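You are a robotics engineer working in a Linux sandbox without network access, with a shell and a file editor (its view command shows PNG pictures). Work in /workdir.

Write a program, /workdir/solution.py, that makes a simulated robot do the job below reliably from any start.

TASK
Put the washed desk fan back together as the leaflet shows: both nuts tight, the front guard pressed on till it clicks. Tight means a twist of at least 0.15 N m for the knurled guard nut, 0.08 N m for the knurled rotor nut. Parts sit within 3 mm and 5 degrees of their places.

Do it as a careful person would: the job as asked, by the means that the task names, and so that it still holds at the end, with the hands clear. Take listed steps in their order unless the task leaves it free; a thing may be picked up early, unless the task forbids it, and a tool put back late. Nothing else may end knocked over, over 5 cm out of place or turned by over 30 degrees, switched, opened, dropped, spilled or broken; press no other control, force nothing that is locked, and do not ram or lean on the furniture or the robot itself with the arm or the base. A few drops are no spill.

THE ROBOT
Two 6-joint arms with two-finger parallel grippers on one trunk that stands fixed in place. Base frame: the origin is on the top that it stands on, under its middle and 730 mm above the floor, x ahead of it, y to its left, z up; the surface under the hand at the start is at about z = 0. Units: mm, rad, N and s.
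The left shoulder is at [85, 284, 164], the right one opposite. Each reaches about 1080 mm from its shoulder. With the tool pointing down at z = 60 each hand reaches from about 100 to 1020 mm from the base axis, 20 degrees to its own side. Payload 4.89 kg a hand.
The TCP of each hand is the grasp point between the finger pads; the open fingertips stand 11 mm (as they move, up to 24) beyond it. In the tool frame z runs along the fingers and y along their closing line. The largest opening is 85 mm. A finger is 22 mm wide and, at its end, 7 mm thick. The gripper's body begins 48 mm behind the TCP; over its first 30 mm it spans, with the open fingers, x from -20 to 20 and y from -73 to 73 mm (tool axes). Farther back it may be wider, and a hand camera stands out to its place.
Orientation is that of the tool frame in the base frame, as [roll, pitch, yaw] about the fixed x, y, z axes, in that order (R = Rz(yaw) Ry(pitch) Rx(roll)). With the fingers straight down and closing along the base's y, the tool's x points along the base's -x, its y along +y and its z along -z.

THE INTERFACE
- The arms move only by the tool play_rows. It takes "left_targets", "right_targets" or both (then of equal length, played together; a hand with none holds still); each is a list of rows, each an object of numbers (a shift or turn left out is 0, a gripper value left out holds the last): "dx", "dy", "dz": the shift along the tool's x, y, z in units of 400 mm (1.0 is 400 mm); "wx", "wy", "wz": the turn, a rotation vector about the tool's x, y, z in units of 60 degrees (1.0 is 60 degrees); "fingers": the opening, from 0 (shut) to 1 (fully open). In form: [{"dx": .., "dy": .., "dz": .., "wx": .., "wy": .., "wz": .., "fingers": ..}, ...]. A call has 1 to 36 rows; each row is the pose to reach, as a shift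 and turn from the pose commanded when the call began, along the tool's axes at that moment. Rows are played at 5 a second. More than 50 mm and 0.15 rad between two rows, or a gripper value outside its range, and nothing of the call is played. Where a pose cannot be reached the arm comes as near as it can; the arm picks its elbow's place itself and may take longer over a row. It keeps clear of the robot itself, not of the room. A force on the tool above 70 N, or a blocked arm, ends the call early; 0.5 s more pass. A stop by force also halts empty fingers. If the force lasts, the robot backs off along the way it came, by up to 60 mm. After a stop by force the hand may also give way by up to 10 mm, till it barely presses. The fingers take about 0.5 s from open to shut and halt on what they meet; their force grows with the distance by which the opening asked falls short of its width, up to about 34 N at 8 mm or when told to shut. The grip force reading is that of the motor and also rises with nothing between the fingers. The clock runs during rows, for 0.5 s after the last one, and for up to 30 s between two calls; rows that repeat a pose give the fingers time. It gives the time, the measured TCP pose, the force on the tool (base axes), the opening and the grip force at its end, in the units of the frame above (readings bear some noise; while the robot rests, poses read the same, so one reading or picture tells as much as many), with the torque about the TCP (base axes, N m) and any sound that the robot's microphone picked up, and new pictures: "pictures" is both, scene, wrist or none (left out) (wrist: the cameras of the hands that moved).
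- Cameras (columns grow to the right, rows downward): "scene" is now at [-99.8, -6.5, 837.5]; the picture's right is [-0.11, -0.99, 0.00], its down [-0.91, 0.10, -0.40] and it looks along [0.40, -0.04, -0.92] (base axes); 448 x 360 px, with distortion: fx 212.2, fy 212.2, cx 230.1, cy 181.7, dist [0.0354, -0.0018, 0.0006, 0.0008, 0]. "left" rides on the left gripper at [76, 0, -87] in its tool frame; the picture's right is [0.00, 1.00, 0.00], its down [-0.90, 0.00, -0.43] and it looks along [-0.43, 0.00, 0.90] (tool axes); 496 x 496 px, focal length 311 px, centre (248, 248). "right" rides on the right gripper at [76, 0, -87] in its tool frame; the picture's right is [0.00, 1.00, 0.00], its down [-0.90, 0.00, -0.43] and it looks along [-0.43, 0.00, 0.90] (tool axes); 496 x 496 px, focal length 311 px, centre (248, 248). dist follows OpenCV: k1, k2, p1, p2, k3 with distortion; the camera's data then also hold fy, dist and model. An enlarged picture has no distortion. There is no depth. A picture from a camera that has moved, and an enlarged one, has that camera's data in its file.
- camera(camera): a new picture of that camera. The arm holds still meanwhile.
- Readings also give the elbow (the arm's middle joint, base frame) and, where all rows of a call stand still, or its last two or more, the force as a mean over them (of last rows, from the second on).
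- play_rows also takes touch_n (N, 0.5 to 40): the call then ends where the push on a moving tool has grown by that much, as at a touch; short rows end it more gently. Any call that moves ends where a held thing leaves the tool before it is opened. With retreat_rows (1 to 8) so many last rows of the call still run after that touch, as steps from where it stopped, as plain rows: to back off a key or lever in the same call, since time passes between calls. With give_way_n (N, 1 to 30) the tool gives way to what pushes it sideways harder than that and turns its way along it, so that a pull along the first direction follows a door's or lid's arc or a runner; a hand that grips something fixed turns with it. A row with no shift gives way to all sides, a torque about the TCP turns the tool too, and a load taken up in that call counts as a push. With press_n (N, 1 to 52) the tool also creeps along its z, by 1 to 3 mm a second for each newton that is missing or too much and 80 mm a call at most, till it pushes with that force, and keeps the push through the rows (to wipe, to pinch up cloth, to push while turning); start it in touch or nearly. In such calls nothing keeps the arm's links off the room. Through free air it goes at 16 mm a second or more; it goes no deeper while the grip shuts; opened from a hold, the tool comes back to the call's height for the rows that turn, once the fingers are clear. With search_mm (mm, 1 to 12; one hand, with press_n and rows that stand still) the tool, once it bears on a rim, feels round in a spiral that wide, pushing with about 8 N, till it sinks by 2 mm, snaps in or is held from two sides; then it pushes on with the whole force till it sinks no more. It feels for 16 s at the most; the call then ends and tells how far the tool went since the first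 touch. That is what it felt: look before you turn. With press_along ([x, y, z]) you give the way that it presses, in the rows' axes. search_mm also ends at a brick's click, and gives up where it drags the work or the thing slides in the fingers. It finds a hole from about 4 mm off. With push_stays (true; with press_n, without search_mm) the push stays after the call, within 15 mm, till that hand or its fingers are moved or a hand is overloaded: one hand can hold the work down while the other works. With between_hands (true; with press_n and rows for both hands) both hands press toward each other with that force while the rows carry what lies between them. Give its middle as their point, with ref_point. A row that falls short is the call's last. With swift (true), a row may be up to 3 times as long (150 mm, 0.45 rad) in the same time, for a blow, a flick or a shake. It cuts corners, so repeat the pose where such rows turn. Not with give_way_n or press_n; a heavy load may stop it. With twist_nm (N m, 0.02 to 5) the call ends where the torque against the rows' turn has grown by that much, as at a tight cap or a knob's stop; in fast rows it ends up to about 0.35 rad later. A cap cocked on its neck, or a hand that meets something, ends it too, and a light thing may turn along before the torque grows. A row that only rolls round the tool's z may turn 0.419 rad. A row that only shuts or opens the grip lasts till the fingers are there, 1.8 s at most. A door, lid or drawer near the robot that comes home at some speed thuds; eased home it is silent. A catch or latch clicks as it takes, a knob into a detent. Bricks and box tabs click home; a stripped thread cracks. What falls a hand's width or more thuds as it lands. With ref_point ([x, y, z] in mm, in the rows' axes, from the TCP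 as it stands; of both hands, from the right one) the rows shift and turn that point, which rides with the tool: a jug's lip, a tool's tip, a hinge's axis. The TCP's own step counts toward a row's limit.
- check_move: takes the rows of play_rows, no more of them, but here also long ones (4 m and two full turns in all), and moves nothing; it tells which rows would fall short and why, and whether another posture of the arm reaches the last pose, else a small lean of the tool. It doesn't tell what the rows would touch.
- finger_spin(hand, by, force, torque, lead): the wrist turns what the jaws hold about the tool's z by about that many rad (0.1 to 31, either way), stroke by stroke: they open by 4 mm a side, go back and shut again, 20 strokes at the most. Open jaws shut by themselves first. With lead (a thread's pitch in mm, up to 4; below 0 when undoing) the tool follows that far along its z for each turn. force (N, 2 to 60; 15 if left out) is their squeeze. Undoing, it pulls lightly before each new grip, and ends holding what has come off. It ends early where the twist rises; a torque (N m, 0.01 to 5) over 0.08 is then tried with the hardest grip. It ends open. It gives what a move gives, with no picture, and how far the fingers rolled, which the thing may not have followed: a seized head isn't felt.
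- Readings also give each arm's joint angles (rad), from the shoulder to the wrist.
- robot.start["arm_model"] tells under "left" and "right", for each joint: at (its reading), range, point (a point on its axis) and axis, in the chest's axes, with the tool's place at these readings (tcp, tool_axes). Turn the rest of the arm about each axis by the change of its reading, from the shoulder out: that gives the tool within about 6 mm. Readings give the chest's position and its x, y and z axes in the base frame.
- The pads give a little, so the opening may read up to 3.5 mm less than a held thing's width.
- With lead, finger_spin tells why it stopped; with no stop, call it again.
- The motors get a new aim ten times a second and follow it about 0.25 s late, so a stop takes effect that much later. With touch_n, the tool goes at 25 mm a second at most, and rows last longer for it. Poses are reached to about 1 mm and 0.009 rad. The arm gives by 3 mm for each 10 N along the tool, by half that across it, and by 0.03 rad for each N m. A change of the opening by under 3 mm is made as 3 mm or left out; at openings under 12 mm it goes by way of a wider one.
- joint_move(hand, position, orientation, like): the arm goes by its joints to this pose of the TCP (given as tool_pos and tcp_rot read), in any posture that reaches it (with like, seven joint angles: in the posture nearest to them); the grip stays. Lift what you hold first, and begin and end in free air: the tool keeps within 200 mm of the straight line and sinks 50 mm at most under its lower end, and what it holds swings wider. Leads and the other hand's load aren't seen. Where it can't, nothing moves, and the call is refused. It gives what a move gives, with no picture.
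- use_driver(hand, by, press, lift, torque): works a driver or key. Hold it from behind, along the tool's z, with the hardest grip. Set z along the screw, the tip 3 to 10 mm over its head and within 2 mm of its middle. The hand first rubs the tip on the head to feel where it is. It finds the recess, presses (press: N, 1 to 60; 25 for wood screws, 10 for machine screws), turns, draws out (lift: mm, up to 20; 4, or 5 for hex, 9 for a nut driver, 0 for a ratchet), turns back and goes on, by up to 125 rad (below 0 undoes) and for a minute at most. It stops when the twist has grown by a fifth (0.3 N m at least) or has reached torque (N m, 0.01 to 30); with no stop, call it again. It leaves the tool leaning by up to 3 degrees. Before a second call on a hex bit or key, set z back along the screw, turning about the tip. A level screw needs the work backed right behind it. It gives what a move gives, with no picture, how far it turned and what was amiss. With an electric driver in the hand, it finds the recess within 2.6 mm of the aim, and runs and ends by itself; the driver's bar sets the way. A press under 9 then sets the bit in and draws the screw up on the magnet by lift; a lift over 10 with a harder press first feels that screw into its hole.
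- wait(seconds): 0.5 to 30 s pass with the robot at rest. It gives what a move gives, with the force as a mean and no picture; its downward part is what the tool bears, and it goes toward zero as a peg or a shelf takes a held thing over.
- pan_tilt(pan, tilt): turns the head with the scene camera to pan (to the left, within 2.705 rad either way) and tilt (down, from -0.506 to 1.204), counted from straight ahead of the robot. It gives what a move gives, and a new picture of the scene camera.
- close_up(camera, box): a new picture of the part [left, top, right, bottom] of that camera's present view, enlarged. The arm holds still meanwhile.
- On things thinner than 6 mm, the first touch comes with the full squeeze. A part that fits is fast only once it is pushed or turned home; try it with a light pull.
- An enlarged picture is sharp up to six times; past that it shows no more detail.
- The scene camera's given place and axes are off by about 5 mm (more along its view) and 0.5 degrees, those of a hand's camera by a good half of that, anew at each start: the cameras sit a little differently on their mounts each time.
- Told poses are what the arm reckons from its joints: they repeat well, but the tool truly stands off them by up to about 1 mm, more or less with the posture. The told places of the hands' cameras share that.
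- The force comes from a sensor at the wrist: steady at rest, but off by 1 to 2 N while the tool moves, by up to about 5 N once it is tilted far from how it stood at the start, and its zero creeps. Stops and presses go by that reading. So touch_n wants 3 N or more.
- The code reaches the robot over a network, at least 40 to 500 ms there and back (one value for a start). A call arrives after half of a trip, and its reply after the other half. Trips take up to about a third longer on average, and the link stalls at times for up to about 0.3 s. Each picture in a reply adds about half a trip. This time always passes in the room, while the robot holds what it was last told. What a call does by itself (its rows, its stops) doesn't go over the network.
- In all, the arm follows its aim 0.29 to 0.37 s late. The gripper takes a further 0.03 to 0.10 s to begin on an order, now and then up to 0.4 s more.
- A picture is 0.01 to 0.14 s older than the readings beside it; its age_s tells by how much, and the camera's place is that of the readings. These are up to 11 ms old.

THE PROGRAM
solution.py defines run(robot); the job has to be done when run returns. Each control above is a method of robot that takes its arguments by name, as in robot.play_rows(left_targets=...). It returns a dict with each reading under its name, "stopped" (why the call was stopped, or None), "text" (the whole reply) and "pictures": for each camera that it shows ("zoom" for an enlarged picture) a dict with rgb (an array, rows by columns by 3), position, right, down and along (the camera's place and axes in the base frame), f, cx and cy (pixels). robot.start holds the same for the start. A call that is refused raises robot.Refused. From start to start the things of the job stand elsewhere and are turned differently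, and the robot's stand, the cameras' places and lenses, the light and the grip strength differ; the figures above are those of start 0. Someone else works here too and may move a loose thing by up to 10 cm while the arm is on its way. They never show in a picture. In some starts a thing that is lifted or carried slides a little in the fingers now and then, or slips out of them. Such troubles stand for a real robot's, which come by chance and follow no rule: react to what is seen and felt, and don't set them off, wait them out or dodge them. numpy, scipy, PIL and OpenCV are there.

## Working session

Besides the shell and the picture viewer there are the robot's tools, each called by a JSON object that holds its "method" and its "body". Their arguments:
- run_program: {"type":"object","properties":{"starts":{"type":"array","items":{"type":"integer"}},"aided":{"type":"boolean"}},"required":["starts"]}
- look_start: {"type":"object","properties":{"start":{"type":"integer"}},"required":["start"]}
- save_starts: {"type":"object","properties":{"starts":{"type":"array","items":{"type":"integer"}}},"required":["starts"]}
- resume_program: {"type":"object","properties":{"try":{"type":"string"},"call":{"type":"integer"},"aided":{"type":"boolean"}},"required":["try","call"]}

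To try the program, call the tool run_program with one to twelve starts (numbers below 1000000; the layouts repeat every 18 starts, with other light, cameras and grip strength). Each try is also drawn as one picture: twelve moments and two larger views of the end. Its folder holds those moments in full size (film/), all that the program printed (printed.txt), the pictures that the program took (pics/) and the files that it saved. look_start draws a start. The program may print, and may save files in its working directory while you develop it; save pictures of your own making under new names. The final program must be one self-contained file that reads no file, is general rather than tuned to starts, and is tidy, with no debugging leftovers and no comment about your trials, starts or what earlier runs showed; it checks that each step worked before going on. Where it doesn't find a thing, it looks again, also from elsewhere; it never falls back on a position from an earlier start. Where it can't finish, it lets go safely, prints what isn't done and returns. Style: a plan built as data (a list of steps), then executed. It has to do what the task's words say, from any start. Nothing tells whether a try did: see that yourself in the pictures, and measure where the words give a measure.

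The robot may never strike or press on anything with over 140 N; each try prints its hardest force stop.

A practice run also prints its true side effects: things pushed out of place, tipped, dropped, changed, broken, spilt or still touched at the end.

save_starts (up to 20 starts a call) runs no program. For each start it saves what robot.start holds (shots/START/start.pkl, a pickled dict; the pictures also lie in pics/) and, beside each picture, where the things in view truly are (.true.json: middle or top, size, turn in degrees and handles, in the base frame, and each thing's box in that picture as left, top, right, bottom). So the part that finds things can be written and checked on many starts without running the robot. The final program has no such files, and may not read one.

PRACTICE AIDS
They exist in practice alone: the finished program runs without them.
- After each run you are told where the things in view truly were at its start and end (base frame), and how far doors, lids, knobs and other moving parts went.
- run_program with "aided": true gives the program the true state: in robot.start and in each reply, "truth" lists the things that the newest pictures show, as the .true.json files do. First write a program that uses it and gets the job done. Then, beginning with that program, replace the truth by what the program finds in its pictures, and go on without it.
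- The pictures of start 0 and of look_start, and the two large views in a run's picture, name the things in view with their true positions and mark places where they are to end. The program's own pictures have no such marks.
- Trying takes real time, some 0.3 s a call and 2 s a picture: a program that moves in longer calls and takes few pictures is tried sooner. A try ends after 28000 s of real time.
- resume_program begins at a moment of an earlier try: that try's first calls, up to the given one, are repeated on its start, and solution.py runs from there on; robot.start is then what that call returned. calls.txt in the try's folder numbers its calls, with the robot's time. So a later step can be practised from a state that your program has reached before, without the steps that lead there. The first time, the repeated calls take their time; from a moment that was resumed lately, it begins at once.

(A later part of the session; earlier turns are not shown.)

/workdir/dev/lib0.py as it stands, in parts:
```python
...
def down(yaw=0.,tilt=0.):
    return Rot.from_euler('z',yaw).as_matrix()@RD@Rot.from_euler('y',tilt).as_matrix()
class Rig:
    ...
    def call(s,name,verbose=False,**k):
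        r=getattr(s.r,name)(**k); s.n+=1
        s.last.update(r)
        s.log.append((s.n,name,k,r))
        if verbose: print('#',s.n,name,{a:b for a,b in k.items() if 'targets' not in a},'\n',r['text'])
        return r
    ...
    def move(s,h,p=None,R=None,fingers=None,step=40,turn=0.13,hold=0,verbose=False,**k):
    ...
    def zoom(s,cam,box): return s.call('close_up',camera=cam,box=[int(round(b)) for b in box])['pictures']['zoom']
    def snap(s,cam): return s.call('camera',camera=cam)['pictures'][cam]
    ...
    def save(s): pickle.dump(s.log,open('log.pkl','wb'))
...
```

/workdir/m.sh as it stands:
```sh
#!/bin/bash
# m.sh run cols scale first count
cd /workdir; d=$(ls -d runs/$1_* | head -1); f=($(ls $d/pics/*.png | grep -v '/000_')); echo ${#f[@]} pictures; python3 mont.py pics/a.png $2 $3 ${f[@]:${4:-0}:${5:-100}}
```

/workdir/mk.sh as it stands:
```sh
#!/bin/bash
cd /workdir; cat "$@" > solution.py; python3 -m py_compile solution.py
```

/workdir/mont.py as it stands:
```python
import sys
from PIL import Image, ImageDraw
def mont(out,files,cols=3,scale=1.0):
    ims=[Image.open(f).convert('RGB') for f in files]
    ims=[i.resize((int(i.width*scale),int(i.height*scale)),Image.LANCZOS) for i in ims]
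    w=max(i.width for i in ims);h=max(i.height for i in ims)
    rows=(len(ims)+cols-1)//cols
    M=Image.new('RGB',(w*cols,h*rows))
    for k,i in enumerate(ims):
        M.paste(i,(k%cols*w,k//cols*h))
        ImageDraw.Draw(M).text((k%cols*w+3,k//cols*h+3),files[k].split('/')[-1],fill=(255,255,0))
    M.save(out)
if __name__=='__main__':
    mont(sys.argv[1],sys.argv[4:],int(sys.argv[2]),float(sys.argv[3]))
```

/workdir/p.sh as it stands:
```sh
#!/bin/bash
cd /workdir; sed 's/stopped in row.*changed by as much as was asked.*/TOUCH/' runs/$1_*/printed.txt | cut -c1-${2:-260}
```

```bash
cd /workdir; ./p.sh 013 200| awk '/yaw|hover|T fan/{print;next} /\[4[0-9]\]/{s=1} s'; tail -1 runs/013*/calls.txt
```

```text
  hover fan rotor [ 396. -298.    0.]
  hover fan rotor [ 396. -298.    0.]
  hover fan rotor [ 323. -248.    0.]
yaw 0 tipz 25.799999999999997
   T fan rotor [323.0, -247.0, 13.0] -67.0 0 [0.0, 26.0] {}
  hover fan rotor [ 323. -247.    0.]
yaw 15 tipz 25.4
   T fan rotor [323.0, -247.0, 13.0] -67.0 0 [0.0, 26.0] {}
  hover fan rotor [ 323. -247.    0.]
yaw 30 tipz 25.6
   T fan rotor [323.0, -247.0, 13.0] -67.0 0 [0.0, 26.0] {}
  hover fan rotor [ 323. -247.    0.]
yaw 45 tipz 14.799999999999997
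   T fan rotor [324.0, -248.0, 14.0] -68.0 6 [-8.0, 37.0] {}
  hover fan rotor [ 324. -248.    0.]
  hover fan rotor [ 324. -248.    0.]
[40] t=373.8 right move at [ 323.7 -248.2   55.2] err [-0.3 -0.2  0.2] rot [-3.14  0.   -3.14] F [0.0, -0.7, -0.4] T [0.1, 0.01, -0.01] open 46.0 0.1 stopped None
[42] t=375.6 right move at [ 323.8 -247.8   47.1] err [-0.2  0.2  6.1] rot [-3.14  0.   -3.14] F [-0.5, -1.0, 0.8] T [0.14, -0.05, 0.0] open 46.0 0.1 stopped TOUCH
[43] t=377.8 right move at [ 323.3 -248.6   49.8] err [-0.5 -0.8  2.7] rot [ 3.14  0.   -3.14] F [-1.5, -1.1, 8.4] T [0.1, 0.12, 0.02] open 0.0 25.8 stopped None
   T fan rotor [326.0, -247.0, 13.0] -67.0 0 [0.0, 26.0] {}
[44] t=379.2 right move at [ 323.7 -248.7  134.4] err [  -0.3   -0.7 -105.6] rot [3.14 0.   3.14] F [0.2, -0.8, 0.0] T [0.12, 0.04, -0.01] open 0.0 27.9 stopped stopped in row 3 (right hand): the held
   T fan rotor [326.0, -247.0, 13.0] -67.0 0 [0.0, 26.0] {}
[45] t=381.6 right move at [465.2 -79.5 240.6] err [-0.8  0.8  0.6] rot [3.14 0.   3.14] F [-0.7, -0.5, -0.1] T [0.08, -0.1, 0.0] open 0.0 27.6 stopped None
[46] t=382.6 right move at [466.  -79.9 212.2] err [0.  0.4 0.2] rot [3.14 0.   3.14] F [0.3, -0.9, -0.5] T [0.14, 0.02, 0.01] open 0.0 28.1 stopped None
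   T desk fan stand [466.0, -80.0, 83.0] 172.0 0 [0.0, 165.0] {}
   T fan rotor [326.0, -247.0, 13.0] -67.0 0 [0.0, 26.0] {}
[47] t=386.4 right move at [465.9 -79.5 189. ] err [-0.1  0.8 29. ] rot [3.14 0.   3.14] F [0.4, -0.8, 0.0] T [0.11, 0.04, 0.02] open 0.0 27.9 stopped TOUCH
   T desk fan stand [466.0, -80.0, 82.0] 172.0 0 [0.0, 165.0] {}
   T fan rotor [326.0, -247.0, 13.0] -67.0 0 [0.0, 26.0] {}
[48] t=388.5 right move at [465.8 -79.5 188.9] err [-0.1  0.  -0.1] rot [3.14 0.   3.14] F [0.2, -1.3, -0.4] T [0.18, 0.04, 0.02] open 46.0 0.1 stopped None
[49] t=389.8 right move at [465.7 -80.7 259.4] err [-0.3 -0.4 -0.6] rot [3.14 0.   3.14] F [-0.1, -0.9, -1.0] T [0.14, -0.03, -0.01] open 46.0 0.1 stopped None
   T desk fan stand [466.0, -80.0, 83.0] 172.0 0 [0.0, 165.0] {}
   T fan rotor [326.0, -247.0, 13.0] -67.0 0 [0.0, 26.0] {}
[50] t=392.3 right move at [ 399.5 -350.5  329.2] err [-0.5 -0.5 -0.8] rot [ 3.14  0.   -3.14] F [-0.2, 0.0, -0.2] T [0.0, -0.01, 0.01] open 46.0 0.0 stopped None
  hover knurled rotor nut [390. 430.   0.]
[52] t=395.2 left move at [389.5 429.   60.1] err [-0.5 -1.   0.1] rot [3.14 0.   2.97] F [0.1, 0.7, 0.1] T [-0.09, 0.01, 0.0] open 48.4 0.0 stopped None
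[54] t=397.6 left move at [389.5 429.1  27.4] err [-0.5 -0.9 -0.6] rot [3.14 0.   2.97] F [0.0, 0.5, 0.0] T [-0.09, 0.01, 0.01] open 48.4 0.0 stopped None
[55] t=399.5 left move at [389.4 429.1  27.4] err [-0.6 -0.9 -0.6] rot [3.14 0.   2.97] F [0.2, 0.8, 0.3] T [-0.11, 0.03, 0.01] open 31.2 35.4 stopped None
   T knurled rotor nut [390.0, 429.0, 10.0] 8.0 0 [0.0, 20.0] {}
[56] t=401.6 left move at [389.3 429.1 259.2] err [-0.7 -0.9 -0.8] rot [3.14 0.   2.97] F [0.2, 0.0, -1.1] T [-0.01, 0.04, -0.04] open 31.2 34.8 stopped None
[57] t=404.5 left move at [378.8  99.4 259.6] err [-1.2 -0.6 -0.4] rot [-3.14  0.    2.97] F [0.1, 0.7, -0.4] T [-0.11, 0.04, -0.01] open 31.2 35.6 stopped None
[58] t=406.4 left move at [465.2 -80.9 260.3] err [-0.8 -0.6  0.3] rot [-3.14  0.    2.62] F [0.0, 0.8, -0.9] T [-0.14, 0.0, -0.01] open 31.2 35.8 stopped None
  hover desk fan stand [466. -80.   0.]
[60] t=408.1 left move at [465.1 -80.7 206.1] err [-0.9 -0.7  1.1] rot [-3.14  0.    2.62] F [0.5, 0.6, 0.0] T [-0.09, 0.07, 0.01] open 31.2 35.0 stopped None
   T desk fan stand [466.0, -80.0, 83.0] 172.0 0 [0.0, 165.0] {}
   T fan rotor [326.0, -247.0, 13.0] -67.0 0 [0.0, 26.0] {}
   T knurled rotor nut [466.0, -81.0, 189.0] -12.0 0 [179.0, 199.0] {}
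[62] t=411.2 left move at [465.4 -80.7 190.1] err [-0.6 -0.7 20.1] rot [-3.14  0.    2.62] F [-0.1, 1.1, -0.4] T [-0.08, 0.01, -0.01] open 31.2 35.3 stopped TOUCH
   T desk fan stand [466.0, -80.0, 83.0] 172.0 0 [0.0, 165.0] {}
   T fan rotor [326.0, -247.0, 13.0] -67.0 0 [0.0, 26.0] {}
   T knurled rotor nut [466.0, -81.0, 173.0] -12.0 0 [163.0, 183.0] {}
145 411.2 s play_rows
```

```bash
cd /workdir; cat > dev/e8.py <<'E'
def run(robot):
    g=Rig(robot)
    try:
        for h,s in (('left',1),('right',-1)):
            p=g.cmd[h][0]; g.move(h,[p[0],p[1],400]); g.move(h,[370,s*300,380],down(0,-0.44),pictures='wrist')
        g.call('pan_tilt',pan=0,tilt=1.15)
        for pan,tilt in ((0,0.3),(1.3,0.5),(-1.3,0.5),(2.6,0.6),(-2.6,0.6)):
            g.call('pan_tilt',pan=pan,tilt=tilt)
        g.call('pan_tilt',pan=0,tilt=1.15)
        g.move('right',[380,-150,380],down(np.radians(-25),-1.3),pictures='wrist')
        g.move('right',[370,-300,380],down(0,-0.44))
    finally: g.save()
E
./mk.sh dev/lib0.py dev/e8.py
```

```text
(no output)
```

{"method": "run_program", "body": {"starts": [4], "aided": true}}

```text
start 4: the program crashed; ended at 28 s after 12 calls; force stops 0; side effects: none; picture: runs/014_start4/film.png
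truly, at the start (base frame, mm): desk fan stand middle [209.0, -51.0, 83.0], turned 174.0 degrees; white back guard middle [195.0, 150.0, 20.0], turned -75.0 degrees; fan rotor middle [224.0, -460.0, 13.0], turned -41.0 degrees; knurled guard nut middle [250.0, 327.0, 7.0], turned -81.0 degrees; knurled rotor nut middle [361.0, 295.0, 10.0], turned -147.0 degrees; blue front guard middle [260.0, -248.0, 30.0], turned -87.0 degrees; leaflet middle [506.0, 199.0, 133.0], turned -90.0 degrees; harmonica middle [490.0, -465.0, 11.0], turned -98.0 degrees; pack of cards middle [580.0, -430.0, 10.0], turned -78.0 degrees; succulent middle [575.0, -550.0, 53.0], turned -90.0 degrees; domino middle [530.0, -315.0, 4.0], turned 10.0 degrees; domino middle [605.0, -360.0, 4.0], turned 5.0 degrees; domino middle [590.0, -295.0, 4.0], turned -20.0 degrees; domino middle [550.0, -250.0, 4.0], turned -69.0 degrees; domino middle [605.0, -235.0, 4.0], turned -104.0 degrees; stand fan plug middle [649.0, -740.0, 190.0], turned -90.0 degrees
truly, at the end (base frame, mm): desk fan stand middle [209.0, -51.0, 83.0], turned 174.0 degrees; white back guard middle [195.0, 150.0, 20.0], turned -75.0 degrees; fan rotor middle [224.0, -460.0, 13.0], turned -41.0 degrees; knurled guard nut middle [250.0, 327.0, 7.0], turned -81.0 degrees; knurled rotor nut middle [361.0, 295.0, 10.0], turned -147.0 degrees; blue front guard middle [260.0, -248.0, 30.0], turned -87.0 degrees; leaflet middle [506.0, 199.0, 133.0], turned -90.0 degrees; nail brush middle [545.0, 455.0, 17.0], turned -10.0 degrees; domino middle [600.0, -165.0, 4.0], turned -82.0 degrees
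[1] t=1.4 left move at [549.7 111.2 400.1] err [-0.4  0.   0.1] rot [3.14 0.   3.14] F [-0.6, 0.0, 0.1] T [-0.03, -0.08, -0.01] open 85.2 0.1 stopped None
[2] t=3.5 left move at [369.7 299.9 379.4] err [-0.3 -0.1 -0.6] rot [-3.14  0.45 -3.14] F [0.7, 0.8, 0.5] T [-0.12, 0.11, -0.05] open 85.2 0.1 stopped None
[3] t=4.8 right move at [ 491.3 -405.2  400. ] err [-0.3 -0.1  0. ] rot [-3.14  0.    3.14] F [0.0, 0.5, -0.4] T [-0.07, 0.0, 0.0] open 85.2 0.1 stopped None
[4] t=6.6 right move at [ 369.9 -299.9  380.2] err [-0.1  0.1  0.2] rot [-3.14  0.44  3.14] F [2.0, 0.0, -0.3] T [0.01, 0.24, 0.01] open 85.2 0.2 stopped None
Traceback (most recent call last):
  File "solution.py", line 90, in run
    g.move('right',[380,-150,380],down(np.radians(-25),-1.3),pictures='wrist')
    ~~~~~~^^^^^^^^^^^^^^^^^^^^^^^^^^^^^^^^^^^^^^^^^^^^^^^^^^^^^^^^^^^^^^^^^^^^
  File "solution.py", line 42, in move
    s.cmd[h]=m; raise RuntimeError('SHORT'+r['text'])
                ^^^^^^^^^^^^^^^^^^^^^^^^^^^^^^^^^^^^^
RuntimeError: SHORTclock: 28.1
left_tool_pos: [369.9, 299.8, 379.5]
left_tcp_rot: [3.142, 0.442, -3.138]
left_force: [0.7, 0.8, 0.7]
left_torque: [-0.13, 0.11, -0.05]
left_opening: 85.2
left_finger_force: 0.0
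left_joint angles: [-0.066, -0.714, 0.0, 2.105, 1.833, 1.545, -0.058]
left_elbow: [-217.0, 395.2, 485.0]
right_tool_pos: [377.3, -183.1, 380.3]
right_tcp_rot: [-3.08, 1.112, 2.853]
right_force: [2.8, -1.1, 0.9]
right_torque: [0.14, 0.25, 0.02]
right_opening: 85.2
right_finger_force: 0.0
right_joint angles: [0.806, -0.333, 0.0, 2.272, 2.618, 2.538, 0.764]
right_elbow: [-40.8, -516.0, 565.7]
right hand out of reach, approached as far as the arm can: row 7 (row 7: the arm would meet the robot's body; short by 14.0 mm and 0.087 rad)
right joints allow a turn about the tool's z of: [2.269, -3.84]
chest position: [-0.0, 0.1, 163.8]
chest axes: [[1.0, 0.0001, 0.0], [-0.0001, 1.0, 0.0], [0.0, 0.0, 1.0]]
head pan, tilt: [0.002, 1.15]
```

```bash
cd /workdir; ./m.sh 014 4 0.85; grep -h position runs/014*/pics/*scene.json | cut -c1-60
```

```text
10 pictures
{"position": [-102.5, -10.8, 835.9], "right": [-0.1848, -0.9
{"position": [-98.9, 0.1, 837.9], "right": [0.0014, -1.0, 0.
{"position": [-63.3, 0.2, 909.0], "right": [0.0015, -1.0, 0.
{"position": [-134.9, 90.7, 890.3], "right": [0.9639, -0.266
{"position": [-135.0, -90.7, 890.3], "right": [-0.9639, -0.2
{"position": [-238.3, 47.1, 880.8], "right": [0.5157, 0.8568
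{"position": [-238.3, -47.0, 880.8], "right": [-0.5147, 0.85
{"position": [-99.0, 0.1, 837.8], "right": [0.0013, -1.0, 0.
```

View /workdir/pics/a.png

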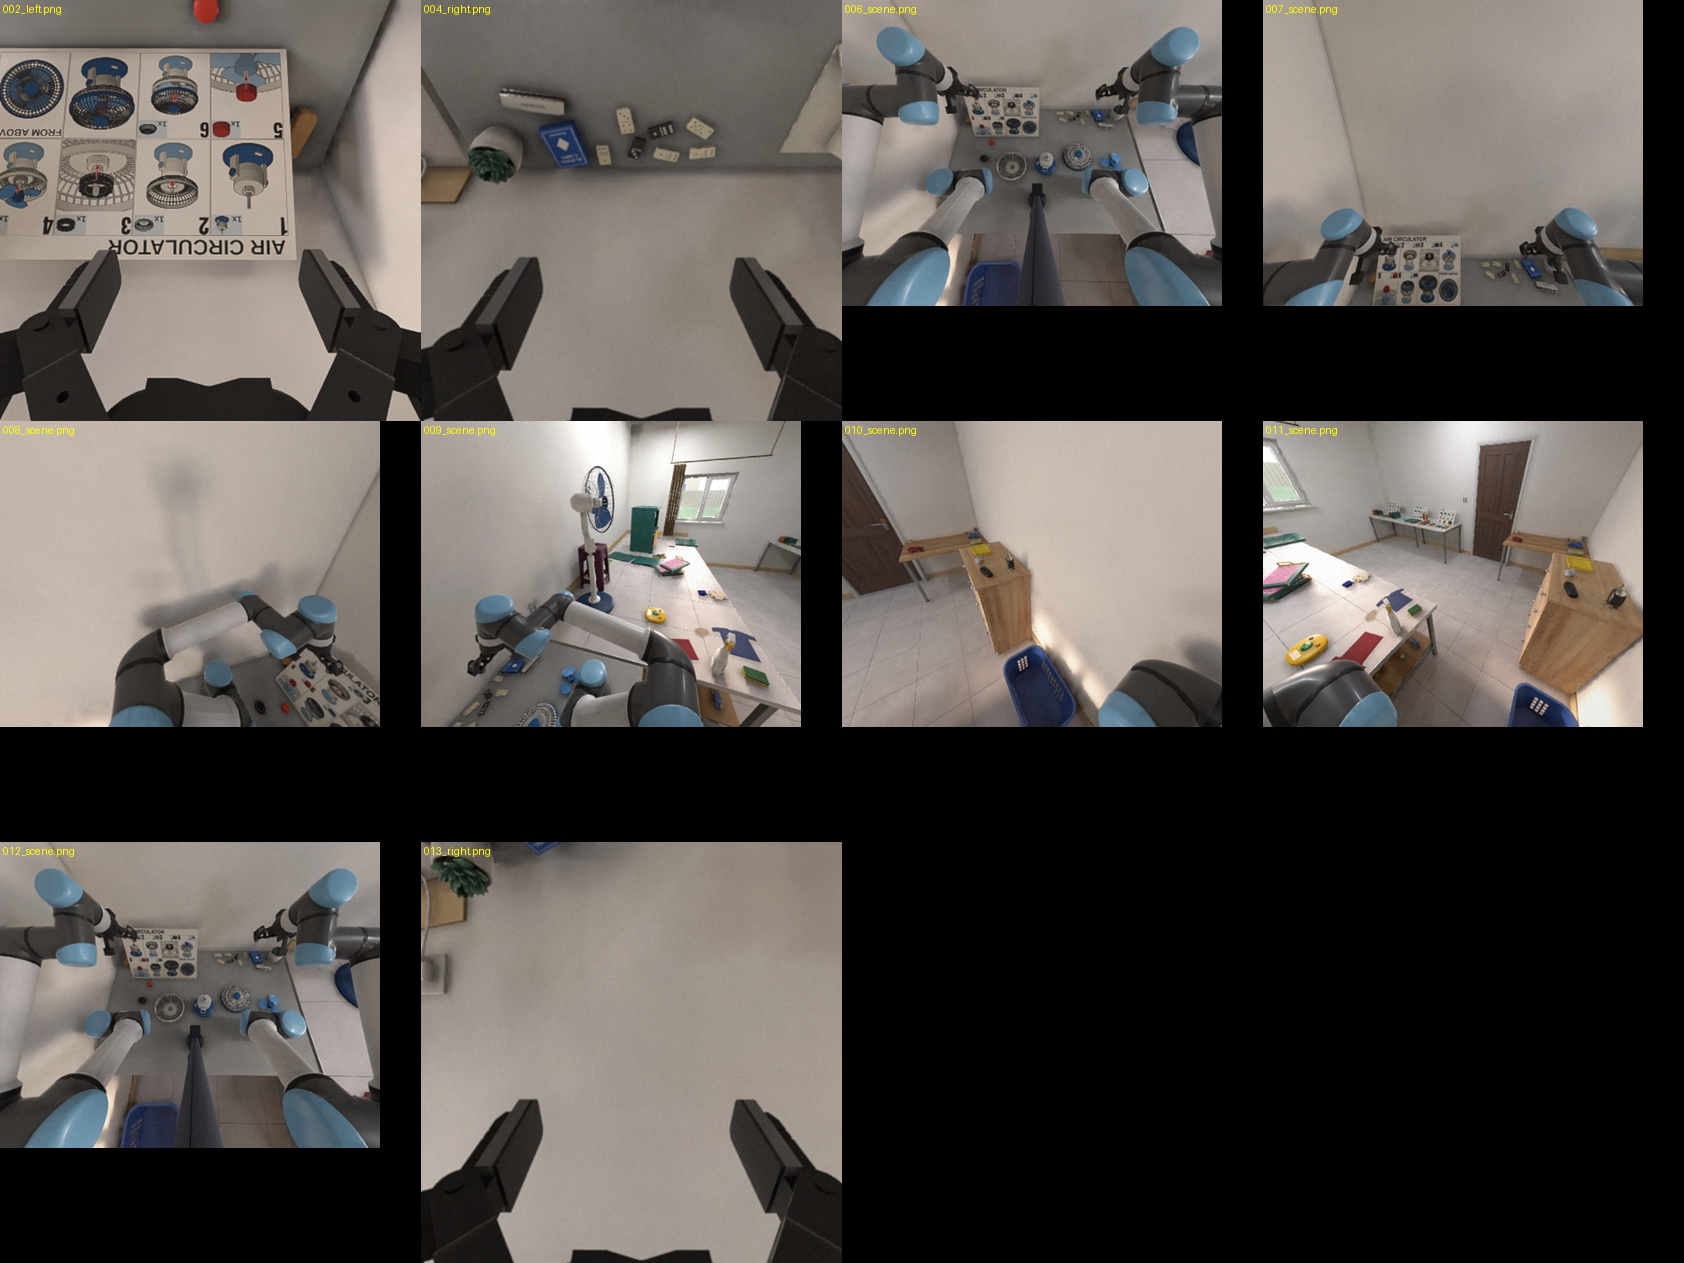

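```bash
cd /workdir; cat > dev/e9.py <<'E'
def run(robot):
    g=Rig(robot)
    try:
        for h,s in (('left',1),('right',-1)):
            p=g.cmd[h][0]; g.move(h,[p[0],p[1],370]); g.move(h,[360,s*310,350],down(0,0.44),hold=1)
        g.snap('left'); g.snap('right')
        r=g.call('pan_tilt',pan=0,tilt=1.15); c=r['pictures']['scene']
        def box(P,w):
            d=np.array(P)-c['position']; z=d@c['along']; u=c['cx']+c['f']*(d@c['right'])/z; v=c['cy']+c['f']*(d@c['down'])/z; a=c['f']*w/z
            return [u-a,v-a*.8,u+a,v+a*.8]
        g.zoom('scene',box([400,330,50],420)); g.zoom('scene',box([310,0,50],340)); g.zoom('scene',box([340,-350,0],380))
    finally: g.save()
E
./mk.sh dev/lib0.py dev/e9.py
```

```text
(no output)
```

{"method": "run_program", "body": {"starts": [18,19,20,21,22,23,24,25,26], "aided": true}}

```text
start 18: the program ran to its end; ended at 11 s after 10 calls; force stops 0; side effects: none; picture: runs/015_start18/film.png
truly, at the start (base frame, mm): desk fan stand middle [326.0, 62.0, 83.0], turned 120.0 degrees; white back guard middle [265.0, 250.0, 20.0], turned -90.0 degrees; fan rotor middle [215.0, -360.0, 13.0], turned -164.0 degrees; knurled guard nut middle [119.0, 276.0, 7.0], turned -124.0 degrees; knurled rotor nut middle [269.0, 405.0, 10.0], turned 94.0 degrees; blue front guard middle [234.0, -133.0, 30.0], turned -90.0 degrees; leaflet middle [524.0, 255.0, 133.0], turned -90.0 degrees; domino middle [545.0, -80.0, 4.0], turned -122.0 degrees; domino middle [550.0, -150.0, 4.0], turned -69.0 degrees; domino middle [530.0, -215.0, 4.0], turned 10.0 degrees; domino middle [600.0, -65.0, 4.0], turned -82.0 degrees; domino middle [605.0, -135.0, 4.0], turned -104.0 degrees; domino middle [590.0,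 -195.0, 4.0], turned -20.0 degrees; nail brush middle [545.0, 555.0, 17.0], turned -10.0 degrees; domino middle [605.0, -260.0, 4.0], turned 5.0 degrees; pack of cards middle [580.0, -330.0, 10.0], turned -78.0 degrees
truly, at the end (base frame, mm): desk fan stand middle [326.0, 62.0, 83.0], turned 120.0 degrees; white back guard middle [265.0, 250.0, 20.0], turned -90.0 degrees; fan rotor middle [215.0, -360.0, 13.0], turned -164.0 degrees; knurled guard nut middle [119.0, 276.0, 7.0], turned -124.0 degrees; knurled rotor nut middle [269.0, 405.0, 10.0], turned 94.0 degrees; blue front guard middle [234.0, -133.0, 30.0], turned -90.0 degrees; leaflet middle [524.0, 255.0, 133.0], turned -90.0 degrees; harmonica middle [490.0, -365.0, 11.0], turned -98.0 degrees; domino middle [530.0, -215.0, 4.0], turned 10.0 degrees; pack of cards middle [580.0, -330.0, 10.0], turned -78.0 degrees; succulent middle [575.0, -450.0, 53.0], turned -90.0 degrees; domino middle [550.0, -150.0, 4.0], turned -69.0 degrees; domino middle [605.0, -260.0, 4.0], turned 5.0 degrees; domino middle [590.0, -195.0, 4.0], turned -20.0 degrees
[1] t=1.2 left move at [494.4 264.5 370. ] err [0.2 0.  0. ] rot [ 3.14  0.   -3.14] F [-0.2, 0.0, -0.3] T [0.0, -0.03, -0.01] open 85.1 0.1 stopped None
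[2] t=3.2 left move at [360.2 309.8 350.2] err [ 0.2 -0.2  0.2] rot [-3.14 -0.44  3.14] F [0.1, 0.8, -0.1] T [-0.11, 0.03, 0.03] open 85.1 0.1 stopped None
[3] t=4.4 right move at [464.7 -99.7 369.8] err [ 0.   0.1 -0.2] rot [-3.14  0.    3.14] F [0.0, 0.4, 0.7] T [-0.06, 0.01, -0.02] open 85.1 0.1 stopped None
[4] t=6.8 right move at [ 359.6 -309.6  350.6] err [-0.4  0.4  0.6] rot [ 3.14 -0.44 -3.14] F [0.9, 2.3, 0.3] T [-0.27, 0.08, 0.15] open 85.1 0.1 stopped None

start 19: the program ran to its end; ended at 10 s after 10 calls; force stops 0; side effects: none; picture: runs/015_start19/film.png
truly, at the start (base frame, mm): desk fan stand middle [260.0, 127.0, 83.0], turned -93.0 degrees; white back guard middle [225.0, 304.0, 20.0], turned -84.0 degrees; fan rotor middle [137.0, -270.0, 13.0], turned -94.0 degrees; knurled guard nut middle [197.0, 496.0, 7.0], turned -61.0 degrees; knurled rotor nut middle [279.0, 487.0, 10.0], turned -4.0 degrees; blue front guard middle [269.0, -68.0, 30.0], turned -96.0 degrees; leaflet middle [519.0, 254.0, 133.0], turned -86.0 degrees; domino middle [545.0, -30.0, 4.0], turned -122.0 degrees; nail brush middle [545.0, 605.0, 17.0], turned -10.0 degrees; domino middle [600.0, -15.0, 4.0], turned -82.0 degrees; domino middle [550.0, -100.0, 4.0], turned -69.0 degrees; domino middle [605.0, -85.0, 4.0], turned -104.0 degrees; domino middle [530.0, -165.0, 4.0], turned 10.0 degrees; domino middle [590.0, -145.0, 4.0], turned -20.0 degrees
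truly, at the end (base frame, mm): desk fan stand middle [260.0, 127.0, 83.0], turned -93.0 degrees; white back guard middle [225.0, 304.0, 20.0], turned -84.0 degrees; fan rotor middle [137.0, -270.0, 13.0], turned -94.0 degrees; knurled guard nut middle [197.0, 496.0, 7.0], turned -61.0 degrees; knurled rotor nut middle [279.0, 487.0, 10.0], turned -4.0 degrees; blue front guard middle [269.0, -68.0, 30.0], turned -96.0 degrees; leaflet middle [519.0, 254.0, 133.0], turned -86.0 degrees; harmonica middle [490.0, -315.0, 11.0], turned -98.0 degrees; succulent middle [575.0, -400.0, 53.0], turned -90.0 degrees; pack of cards middle [580.0, -280.0, 10.0], turned -78.0 degrees; domino middle [530.0, -165.0, 4.0], turned 10.0 degrees; stand fan plug middle [649.0, -590.0, 190.0], turned -90.0 degrees; domino middle [605.0, -210.0, 4.0], turned 5.0 degrees; domino middle [590.0, -145.0, 4.0], turned -20.0 degrees; domino middle [550.0, -100.0, 4.0], turned -69.0 degrees
[1] t=0.9 left move at [400.3 509.2 370.5] err [ 0.3 -0.1  0.5] rot [3.14 0.   3.14] F [0.3, -0.1, 0.1] T [0.02, 0.05, 0.01] open 85.3 0.1 stopped None
[2] t=3.1 left move at [359.5 310.7 349.9] err [-0.5  0.7 -0.1] rot [ 3.14 -0.44 -3.14] F [0.5, -0.1, -0.3] T [0.0, 0.08, 0.0] open 85.3 0.0 stopped None
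[3] t=4.1 right move at [383.3  61.9 369.8] err [-0.3 -0.1 -0.2] rot [3.14 0.   3.14] F [-0.6, 0.3, -1.0] T [-0.04, -0.1, -0.01] open 85.3 0.0 stopped None
[4] t=7.1 right move at [ 359.4 -309.8  350.2] err [-0.6  0.2  0.2] rot [ 3.14 -0.44 -3.14] F [-2.5, 0.5, -1.3] T [-0.06, -0.24, 0.04] open 85.3 0.1 stopped None

start 20: the program ran to its end; ended at 9 s after 10 calls; force stops 0; side effects: none; picture: runs/015_start20/film.png
truly, at the start (base frame, mm): desk fan stand middle [323.0, 64.0, 83.0], turned -90.0 degrees; white back guard middle [290.0, 245.0, 20.0], turned -87.0 degrees; fan rotor middle [382.0, -373.0, 13.0], turned -24.0 degrees; knurled rotor nut middle [370.0, 433.0, 10.0], turned -60.0 degrees; blue front guard middle [328.0, -142.0, 30.0], turned -114.0 degrees; leaflet middle [525.0, 265.0, 133.0], turned -89.0 degrees; domino middle [595.0, -80.0, 4.0], turned -122.0 degrees; domino middle [600.0, -150.0, 4.0], turned -69.0 degrees; domino middle [650.0, -65.0, 4.0], turned -82.0 degrees; domino middle [655.0, -135.0, 4.0], turned -104.0 degrees; domino middle [580.0, -215.0, 4.0], turned 10.0 degrees; domino middle [640.0, -195.0, 4.0], turned -20.0 degrees; domino middle [655.0, -260.0, 4.0], turned 5.0 degrees; nail brush middle [595.0, 555.0, 17.0], turned -10.0 degrees; pack of cards middle [630.0, -330.0, 10.0], turned -78.0 degrees; harmonica middle [540.0, -365.0, 11.0], turned -98.0 degrees
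truly, at the end (base frame, mm): desk fan stand middle [323.0, 64.0, 83.0], turned -90.0 degrees; white back guard middle [290.0, 245.0, 20.0], turned -87.0 degrees; fan rotor middle [382.0, -373.0, 13.0], turned -24.0 degrees; knurled guard nut middle [140.0, 302.0, 7.0], turned -98.0 degrees; knurled rotor nut middle [370.0, 433.0, 10.0], turned -60.0 degrees; blue front guard middle [328.0, -142.0, 30.0], turned -114.0 degrees; leaflet middle [525.0, 265.0, 133.0], turned -89.0 degrees; harmonica middle [540.0, -365.0, 11.0], turned -98.0 degrees; domino middle [580.0, -215.0, 4.0], turned 10.0 degrees; pack of cards middle [630.0, -330.0, 10.0], turned -78.0 degrees; succulent middle [625.0, -450.0, 53.0], turned -90.0 degrees
[1] t=1.1 left move at [562.9 372.4 370.3] err [-0.4 -0.1  0.3] rot [-3.14  0.   -3.14] F [0.1, -0.5, 0.0] T [0.07, 0.02, -0.01] open 85.2 0.0 stopped None
[2] t=3.3 left move at [360.1 310.4 350.2] err [0.1 0.4 0.2] rot [-3.14 -0.44  3.14] F [0.4, -0.7, -0.7] T [0.1, 0.06, -0.05] open 85.2 0.1 stopped None
[3] t=4.7 right move at [552.8 -93.6 370.4] err [-0.3  0.2  0.4] rot [3.14 0.   3.14] F [-0.1, 0.0, -0.4] T [0.01, 0.01, -0.01] open 85.2 0.1 stopped None
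[4] t=7.2 right move at [ 359.8 -309.7  349.9] err [-0.2  0.3 -0.1] rot [ 3.14 -0.44 -3.14] F [0.1, 0.2, 0.2] T [-0.03, 0.07, -0.04] open 85.2 0.0 stopped None

start 21: the program ran to its end; ended at 9 s after 10 calls; force stops 0; side effects: none; picture: runs/015_start21/film.png
truly, at the start (base frame, mm): desk fan stand middle [215.0, 7.0, 83.0], turned -88.0 degrees; white back guard middle [272.0, 208.0, 20.0], turned -90.0 degrees; fan rotor middle [214.0, -400.0, 13.0], turned -101.0 degrees; knurled guard nut middle [112.0, 230.0, 7.0], turned -118.0 degrees; knurled rotor nut middle [293.0, 381.0, 10.0], turned -19.0 degrees; blue front guard middle [307.0, -182.0, 30.0], turned -90.0 degrees; leaflet middle [485.0, 160.0, 133.0], turned -92.0 degrees; domino middle [590.0, -245.0, 4.0], turned -20.0 degrees; domino middle [605.0, -185.0, 4.0], turned -104.0 degrees; domino middle [550.0, -200.0, 4.0], turned -69.0 degrees; domino middle [530.0, -265.0, 4.0], turned 10.0 degrees; domino middle [605.0, -310.0, 4.0], turned 5.0 degrees; domino middle [600.0, -115.0, 4.0], turned -82.0 degrees; domino middle [545.0, -130.0, 4.0], turned -122.0 degrees; pack of cards middle [580.0, -380.0, 10.0], turned -78.0 degrees; harmonica middle [490.0, -415.0, 11.0], turned -98.0 degrees
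truly, at the end (base frame, mm): desk fan stand middle [215.0, 7.0, 83.0], turned -88.0 degrees; white back guard middle [272.0, 208.0, 20.0], turned -90.0 degrees; fan rotor middle [214.0, -400.0, 13.0], turned -101.0 degrees; knurled guard nut middle [112.0, 230.0, 7.0], turned -118.0 degrees; knurled rotor nut middle [293.0, 381.0, 10.0], turned -19.0 degrees; blue front guard middle [307.0, -182.0, 30.0], turned -90.0 degrees; leaflet middle [485.0, 160.0, 133.0], turned -92.0 degrees; harmonica middle [490.0, -415.0, 11.0], turned -98.0 degrees; domino middle [530.0, -265.0, 4.0], turned 10.0 degrees; domino middle [550.0, -200.0, 4.0], turned -69.0 degrees; pack of cards middle [580.0, -380.0, 10.0], turned -78.0 degrees; domino middle [590.0, -245.0, 4.0], turned -20.0 degrees; domino middle [605.0, -310.0, 4.0], turned 5.0 degrees; nail brush middle [545.0, 505.0, 17.0], turned -10.0 degrees; succulent middle [575.0, -500.0, 53.0], turned -90.0 degrees; domino middle [545.0, -130.0, 4.0], turned -122.0 degrees
[1] t=1.1 left move at [526.3 193.7 369.7] err [-0.7 -0.1 -0.3] rot [3.14 0.   3.14] F [0.2, 0.1, -0.5] T [0.0, 0.06, -0.02] open 85.1 0.1 stopped None
[2] t=3.2 left move at [359.6 310.  350.1] err [-0.4  0.   0.1] rot [-3.14 -0.44 -3.14] F [-0.6, 0.0, 0.0] T [0.01, -0.09, -0.01] open 85.1 0.0 stopped None
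[3] t=4.2 right move at [ 603.4 -224.9  370.7] err [0.4 0.3 0.7] rot [-3.14  0.    3.14] F [0.3, 0.0, -0.5] T [-0.01, 0.05, -0.01] open 85.1 0.1 stopped None
[4] t=6.5 right move at [ 359.8 -309.1  350. ] err [-0.2  0.9  0. ] rot [ 3.14 -0.44  3.14] F [-0.6, 1.0, 1.2] T [-0.12, -0.18, 0.08] open 85.1 0.0 stopped None

start 22: the program ran to its end; ended at 14 s after 10 calls; force stops 0; side effects: none; picture: runs/015_start22/film.png
truly, at the start (base frame, mm): desk fan stand middle [209.0, -51.0, 83.0], turned 174.0 degrees; white back guard middle [195.0, 150.0, 20.0], turned -75.0 degrees; fan rotor middle [224.0, -460.0, 13.0], turned -41.0 degrees; knurled guard nut middle [250.0, 327.0, 7.0], turned -81.0 degrees; knurled rotor nut middle [361.0, 295.0, 10.0], turned -147.0 degrees; blue front guard middle [260.0, -248.0, 30.0], turned -87.0 degrees; leaflet middle [506.0, 199.0, 133.0], turned -90.0 degrees; pack of cards middle [580.0, -430.0, 10.0], turned -78.0 degrees; harmonica middle [490.0, -465.0, 11.0], turned -98.0 degrees; domino middle [530.0, -315.0, 4.0], turned 10.0 degrees; domino middle [605.0, -360.0, 4.0], turned 5.0 degrees; domino middle [590.0, -295.0, 4.0], turned -20.0 degrees; succulent middle [575.0, -550.0, 53.0], turned -90.0 degrees; domino middle [550.0, -250.0, 4.0], turned -69.0 degrees; domino middle [605.0, -235.0, 4.0], turned -104.0 degrees; domino middle [545.0, -180.0, 4.0], turned -122.0 degrees
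truly, at the end (base frame, mm): desk fan stand middle [209.0, -51.0, 83.0], turned 174.0 degrees; white back guard middle [195.0, 150.0, 20.0], turned -75.0 degrees; fan rotor middle [224.0, -460.0, 13.0], turned -41.0 degrees; knurled guard nut middle [250.0, 327.0, 7.0], turned -81.0 degrees; knurled rotor nut middle [361.0, 295.0, 10.0], turned -147.0 degrees; blue front guard middle [260.0, -248.0, 30.0], turned -87.0 degrees; leaflet middle [506.0, 199.0, 133.0], turned -90.0 degrees; domino middle [530.0, -315.0, 4.0], turned 10.0 degrees; harmonica middle [490.0, -465.0, 11.0], turned -98.0 degrees; domino middle [550.0, -250.0, 4.0], turned -69.0 degrees; nail brush middle [545.0, 455.0, 17.0], turned -10.0 degrees; domino middle [545.0, -180.0, 4.0], turned -122.0 degrees; domino middle [590.0, -295.0, 4.0], turned -20.0 degrees; pack of cards middle [580.0, -430.0, 10.0], turned -78.0 degrees; domino middle [605.0, -360.0, 4.0], turned 5.0 degrees; domino middle [605.0, -235.0, 4.0], turned -104.0 degrees
[1] t=1.5 left move at [470.4  62.9 370.2] err [-0.3  0.1  0.2] rot [-3.14  0.    3.14] F [-0.2, 0.2, 0.0] T [-0.05, -0.02, -0.01] open 85.1 0.2 stopped None
[2] t=4.3 left move at [359.8 310.2 349.6] err [-0.2  0.2 -0.4] rot [-3.14 -0.44 -3.14] F [0.6, 0.2, 1.5] T [-0.04, 0.01, 0.02] open 85.1 0.1 stopped None
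[3] t=5.8 right move at [ 512.8 -381.7  370.2] err [ 0.  -0.2  0.2] rot [-3.14  0.   -3.14] F [-0.1, 0.4, 0.3] T [-0.07, -0.03, -0.02] open 85.1 0.1 stopped None
[4] t=8.2 right move at [ 359.7 -309.8  350.6] err [-0.3  0.2  0.6] rot [-3.14 -0.44 -3.14] F [1.2, -0.2, 0.3] T [0.03, 0.12, -0.05] open 85.1 0.1 stopped None

start 23: the program ran to its end; ended at 9 s after 10 calls; force stops 0; side effects: none; picture: runs/015_start23/film.png
truly, at the start (base frame, mm): desk fan stand middle [470.0, -84.0, 83.0], turned -178.0 degrees; white back guard middle [318.0, 296.0, 20.0], turned -79.0 degrees; fan rotor middle [396.0, -298.0, 13.0], turned -72.0 degrees; knurled guard nut middle [297.0, 460.0, 7.0], turned -88.0 degrees; knurled rotor nut middle [390.0, 429.0, 10.0], turned 9.0 degrees; blue front guard middle [234.0, -63.0, 30.0], turned -72.0 degrees; leaflet middle [543.0, 344.0, 133.0], turned -88.0 degrees; domino middle [580.0, -165.0, 4.0], turned 10.0 degrees; domino middle [600.0, -100.0, 4.0], turned -69.0 degrees; domino middle [640.0, -145.0, 4.0], turned -20.0 degrees; harmonica middle [540.0, -315.0, 11.0], turned -98.0 degrees; domino middle [655.0, -210.0, 4.0], turned 5.0 degrees; pack of cards middle [630.0, -280.0, 10.0], turned -78.0 degrees; domino middle [655.0, -85.0, 4.0], turned -104.0 degrees; domino middle [595.0, -30.0, 4.0], turned -122.0 degrees; succulent middle [625.0, -400.0, 53.0], turned -90.0 degrees
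truly, at the end (base frame, mm): desk fan stand middle [470.0, -84.0, 83.0], turned -178.0 degrees; white back guard middle [318.0, 296.0, 20.0], turned -79.0 degrees; fan rotor middle [396.0, -298.0, 13.0], turned -72.0 degrees; knurled guard nut middle [297.0, 460.0, 7.0], turned -88.0 degrees; knurled rotor nut middle [390.0, 429.0, 10.0], turned 9.0 degrees; blue front guard middle [234.0, -63.0, 30.0], turned -72.0 degrees; leaflet middle [543.0, 344.0, 133.0], turned -88.0 degrees; harmonica middle [540.0, -315.0, 11.0], turned -98.0 degrees; succulent middle [625.0, -400.0, 53.0], turned -90.0 degrees; domino middle [580.0, -165.0, 4.0], turned 10.0 degrees; pack of cards middle [630.0, -280.0, 10.0], turned -78.0 degrees
[1] t=0.9 left move at [522.5 202.5 370.3] err [-0.1  0.2  0.3] rot [-3.14  0.    3.14] F [0.4, 0.5, 0.1] T [-0.09, 0.06, 0.0] open 85.1 0.0 stopped None
[2] t=2.9 left move at [360.3 309.8 350.2] err [ 0.3 -0.2  0.2] rot [-3.14 -0.44 -3.14] F [-0.9, 0.9, 0.2] T [-0.09, -0.2, 0.06] open 85.1 0.0 stopped None
[3] t=4.1 right move at [ 530.8 -181.1  369.6] err [-0.3 -0.3 -0.4] rot [3.14 0.   3.14] F [-0.4, 0.3, -0.2] T [-0.04, -0.05, -0.03] open 85.1 0.0 stopped None
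[4] t=6.3 right move at [ 360.3 -309.   350.1] err [0.3 1.  0.1] rot [ 3.14 -0.44  3.14] F [-0.4, 0.1, -0.8] T [0.0, 0.04, 0.03] open 85.1 0.0 stopped None

start 24: the program ran to its end; ended at 9 s after 10 calls; force stops 0; side effects: none; picture: runs/015_start24/film.png
truly, at the start (base frame, mm): desk fan stand middle [233.0, -25.0, 83.0], turned -87.0 degrees; white back guard middle [265.0, 150.0, 20.0], turned -90.0 degrees; fan rotor middle [375.0, -504.0, 13.0], turned 89.0 degrees; knurled guard nut middle [221.0, 308.0, 7.0], turned 63.0 degrees; knurled rotor nut middle [300.0, 351.0, 10.0], turned -90.0 degrees; blue front guard middle [292.0, -280.0, 30.0], turned -91.0 degrees; leaflet middle [490.0, 172.0, 133.0], turned -91.0 degrees; domino middle [530.0, -315.0, 4.0], turned 10.0 degrees; domino middle [550.0, -250.0, 4.0], turned -69.0 degrees; domino middle [590.0, -295.0, 4.0], turned -20.0 degrees; domino middle [545.0, -180.0, 4.0], turned -122.0 degrees; domino middle [605.0, -235.0, 4.0], turned -104.0 degrees; domino middle [605.0, -360.0, 4.0], turned 5.0 degrees; pack of cards middle [580.0, -430.0, 10.0], turned -78.0 degrees; harmonica middle [490.0, -465.0, 11.0], turned -98.0 degrees; domino middle [600.0, -165.0, 4.0], turned -82.0 degrees
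truly, at the end (base frame, mm): desk fan stand middle [233.0, -25.0, 83.0], turned -87.0 degrees; white back guard middle [265.0, 150.0, 20.0], turned -90.0 degrees; fan rotor middle [375.0, -504.0, 13.0], turned 89.0 degrees; knurled guard nut middle [221.0, 308.0, 7.0], turned 63.0 degrees; knurled rotor nut middle [300.0, 351.0, 10.0], turned -90.0 degrees; blue front guard middle [292.0, -280.0, 30.0], turned -91.0 degrees; leaflet middle [490.0, 172.0, 133.0], turned -91.0 degrees; domino middle [530.0, -315.0, 4.0], turned 10.0 degrees; harmonica middle [490.0, -465.0, 11.0], turned -98.0 degrees; domino middle [550.0, -250.0, 4.0], turned -69.0 degrees; nail brush middle [545.0, 455.0, 17.0], turned -10.0 degrees; domino middle [545.0, -180.0, 4.0], turned -122.0 degrees; domino middle [590.0, -295.0, 4.0], turned -20.0 degrees; pack of cards middle [580.0, -430.0, 10.0], turned -78.0 degrees; domino middle [605.0, -360.0, 4.0], turned 5.0 degrees; domino middle [605.0, -235.0, 4.0], turned -104.0 degrees
[1] t=1.1 left move at [544.7 132.5 370.2] err [-0.5  0.1  0.2] rot [-3.14  0.   -3.14] F [0.2, -0.8, -0.9] T [0.1, 0.03, 0.0] open 85.3 0.1 stopped None
[2] t=3.5 left move at [359.9 309.9 350.4] err [-0.1 -0.1  0.4] rot [-3.14 -0.44  3.14] F [0.8, -0.9, 0.4] T [0.11, 0.07, -0.09] open 85.3 0.0 stopped None
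[3] t=4.6 right move at [ 481.5 -287.4  369.7] err [-0.7  0.  -0.3] rot [ 3.14  0.   -3.14] F [-0.1, 0.0, -0.1] T [0.02, -0.01, 0.01] open 85.3 0.0 stopped None
[4] t=6.5 right move at [ 359.9 -309.5  350.5] err [-0.1  0.5  0.5] rot [-3.14 -0.44  3.14] F [0.2, -0.3, 0.4] T [0.05, 0.0, 0.04] open 85.3 0.0 stopped None

start 25: the program ran to its end; ended at 10 s after 10 calls; force stops 0; side effects: none; picture: runs/015_start25/film.png
truly, at the start (base frame, mm): desk fan stand middle [258.0, 107.0, 83.0], turned -20.0 degrees; white back guard middle [265.0, 300.0, 20.0], turned -90.0 degrees; fan rotor middle [352.0, -346.0, 13.0], turned -30.0 degrees; knurled guard nut middle [187.0, 453.0, 7.0], turned -5.0 degrees; knurled rotor nut middle [328.0, 457.0, 10.0], turned -69.0 degrees; blue front guard middle [271.0, -109.0, 30.0], turned -95.0 degrees; domino middle [550.0, -100.0, 4.0], turned -69.0 degrees; domino middle [545.0, -30.0, 4.0], turned -122.0 degrees; domino middle [605.0, -85.0, 4.0], turned -104.0 degrees; domino middle [600.0, -15.0, 4.0], turned -82.0 degrees; domino middle [590.0, -145.0, 4.0], turned -20.0 degrees; domino middle [530.0, -165.0, 4.0], turned 10.0 degrees; domino middle [605.0, -210.0, 4.0], turned 5.0 degrees; pack of cards middle [580.0, -280.0, 10.0], turned -78.0 degrees; harmonica middle [490.0, -315.0, 11.0], turned -98.0 degrees; nail brush middle [545.0, 605.0, 17.0], turned -10.0 degrees
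truly, at the end (base frame, mm): desk fan stand middle [258.0, 107.0, 83.0], turned -20.0 degrees; white back guard middle [265.0, 300.0, 20.0], turned -90.0 degrees; fan rotor middle [352.0, -346.0, 13.0], turned -30.0 degrees; knurled guard nut middle [187.0, 453.0, 7.0], turned -5.0 degrees; knurled rotor nut middle [328.0, 457.0, 10.0], turned -69.0 degrees; blue front guard middle [271.0, -109.0, 30.0], turned -95.0 degrees; leaflet middle [484.0, 278.0, 133.0], turned -84.0 degrees; harmonica middle [490.0, -315.0, 11.0], turned -98.0 degrees; succulent middle [575.0, -400.0, 53.0], turned -90.0 degrees; pack of cards middle [580.0, -280.0, 10.0], turned -78.0 degrees; domino middle [530.0, -165.0, 4.0], turned 10.0 degrees; stand fan plug middle [649.0, -590.0, 190.0], turned -90.0 degrees; domino middle [605.0, -210.0, 4.0], turned 5.0 degrees; domino middle [590.0, -145.0, 4.0], turned -20.0 degrees; domino middle [550.0, -100.0, 4.0], turned -69.0 degrees
[1] t=1.1 left move at [299.4 595.3 370.5] err [-0.4 -0.7  0.5] rot [3.14 0.   3.14] F [-0.4, -0.2, 0.2] T [0.0, -0.03, 0.0] open 85.1 0.0 stopped None
[2] t=3.6 left move at [359.5 309.6 350.3] err [-0.5 -0.4  0.3] rot [ 3.14 -0.44 -3.14] F [-1.3, 0.4, -0.3] T [-0.04, -0.16, 0.0] open 85.1 0.1 stopped None
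[3] t=5.0 right move at [555.6 -73.5 369.7] err [-0.3  0.  -0.3] rot [ 3.14  0.   -3.14] F [0.0, -0.4, 0.3] T [0.08, 0.0, 0.0] open 85.1 0.1 stopped None
[4] t=7.5 right move at [ 359.3 -309.8  350.3] err [-0.7  0.2  0.3] rot [-3.14 -0.44 -3.14] F [-0.5, -0.6, 0.5] T [0.15, -0.05, -0.07] open 85.1 0.1 stopped None

start 26: the program ran to its end; ended at 11 s after 10 calls; force stops 0; side effects: none; picture: runs/015_start26/film.png
truly, at the start (base frame, mm): desk fan stand middle [292.0, 114.0, 83.0], turned -67.0 degrees; white back guard middle [265.0, 300.0, 20.0], turned -90.0 degrees; fan rotor middle [213.0, -330.0, 13.0], turned 24.0 degrees; knurled rotor nut middle [330.0, 425.0, 10.0], turned -122.0 degrees; blue front guard middle [202.0, -99.0, 30.0], turned -98.0 degrees; nail brush middle [545.0, 605.0, 17.0], turned -10.0 degrees; leaflet middle [512.0, 326.0, 133.0], turned -88.0 degrees; domino middle [545.0, -30.0, 4.0], turned -122.0 degrees; domino middle [550.0, -100.0, 4.0], turned -69.0 degrees; domino middle [600.0, -15.0, 4.0], turned -82.0 degrees; domino middle [605.0, -85.0, 4.0], turned -104.0 degrees; domino middle [590.0, -145.0, 4.0], turned -20.0 degrees; domino middle [530.0, -165.0, 4.0], turned 10.0 degrees; domino middle [605.0, -210.0, 4.0], turned 5.0 degrees; pack of cards middle [580.0, -280.0, 10.0], turned -78.0 degrees; harmonica middle [490.0, -315.0, 11.0], turned -98.0 degrees
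truly, at the end (base frame, mm): desk fan stand middle [292.0, 114.0, 83.0], turned -67.0 degrees; white back guard middle [265.0, 300.0, 20.0], turned -90.0 degrees; fan rotor middle [213.0, -330.0, 13.0], turned 24.0 degrees; knurled guard nut middle [185.0, 459.0, 7.0], turned -139.0 degrees; knurled rotor nut middle [330.0, 425.0, 10.0], turned -122.0 degrees; blue front guard middle [202.0, -99.0, 30.0], turned -98.0 degrees; leaflet middle [512.0, 326.0, 133.0], turned -88.0 degrees; harmonica middle [490.0, -315.0, 11.0], turned -98.0 degrees; succulent middle [575.0, -400.0, 53.0], turned -90.0 degrees; pack of cards middle [580.0, -280.0, 10.0], turned -78.0 degrees; domino middle [530.0, -165.0, 4.0], turned 10.0 degrees; stand fan plug middle [649.0, -590.0, 190.0], turned -90.0 degrees; domino middle [605.0, -210.0, 4.0], turned 5.0 degrees; domino middle [550.0, -100.0, 4.0], turned -69.0 degrees; domino middle [590.0, -145.0, 4.0], turned -20.0 degrees
[1] t=1.2 left move at [576.1 552.5 369.8] err [-0.2  0.3 -0.2] rot [ 3.14  0.   -3.14] F [-0.1, 0.0, -0.2] T [-0.01, -0.03, 0.02] open 85.1 0.1 stopped None
[2] t=4.1 left move at [360.  310.2 350.4] err [0.  0.2 0.4] rot [ 3.14 -0.44  3.14] F [0.8, 1.1, -0.7] T [-0.11, 0.13, 0.06] open 85.1 0.2 stopped None
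[3] t=5.2 right move at [559.3 -51.1 370.3] err [-0.2  0.2  0.3] rot [3.14 0.   3.14] F [0.0, 0.1, -0.3] T [-0.01, 0.0, -0.01] open 85.1 0.0 stopped None
[4] t=8.1 right move at [ 359.1 -309.7  350. ] err [-0.9  0.3  0. ] rot [ 3.14 -0.44 -3.14] F [1.3, -0.4, -0.4] T [0.03, 0.16, 0.0] open 85.1 0.0 stopped None
```

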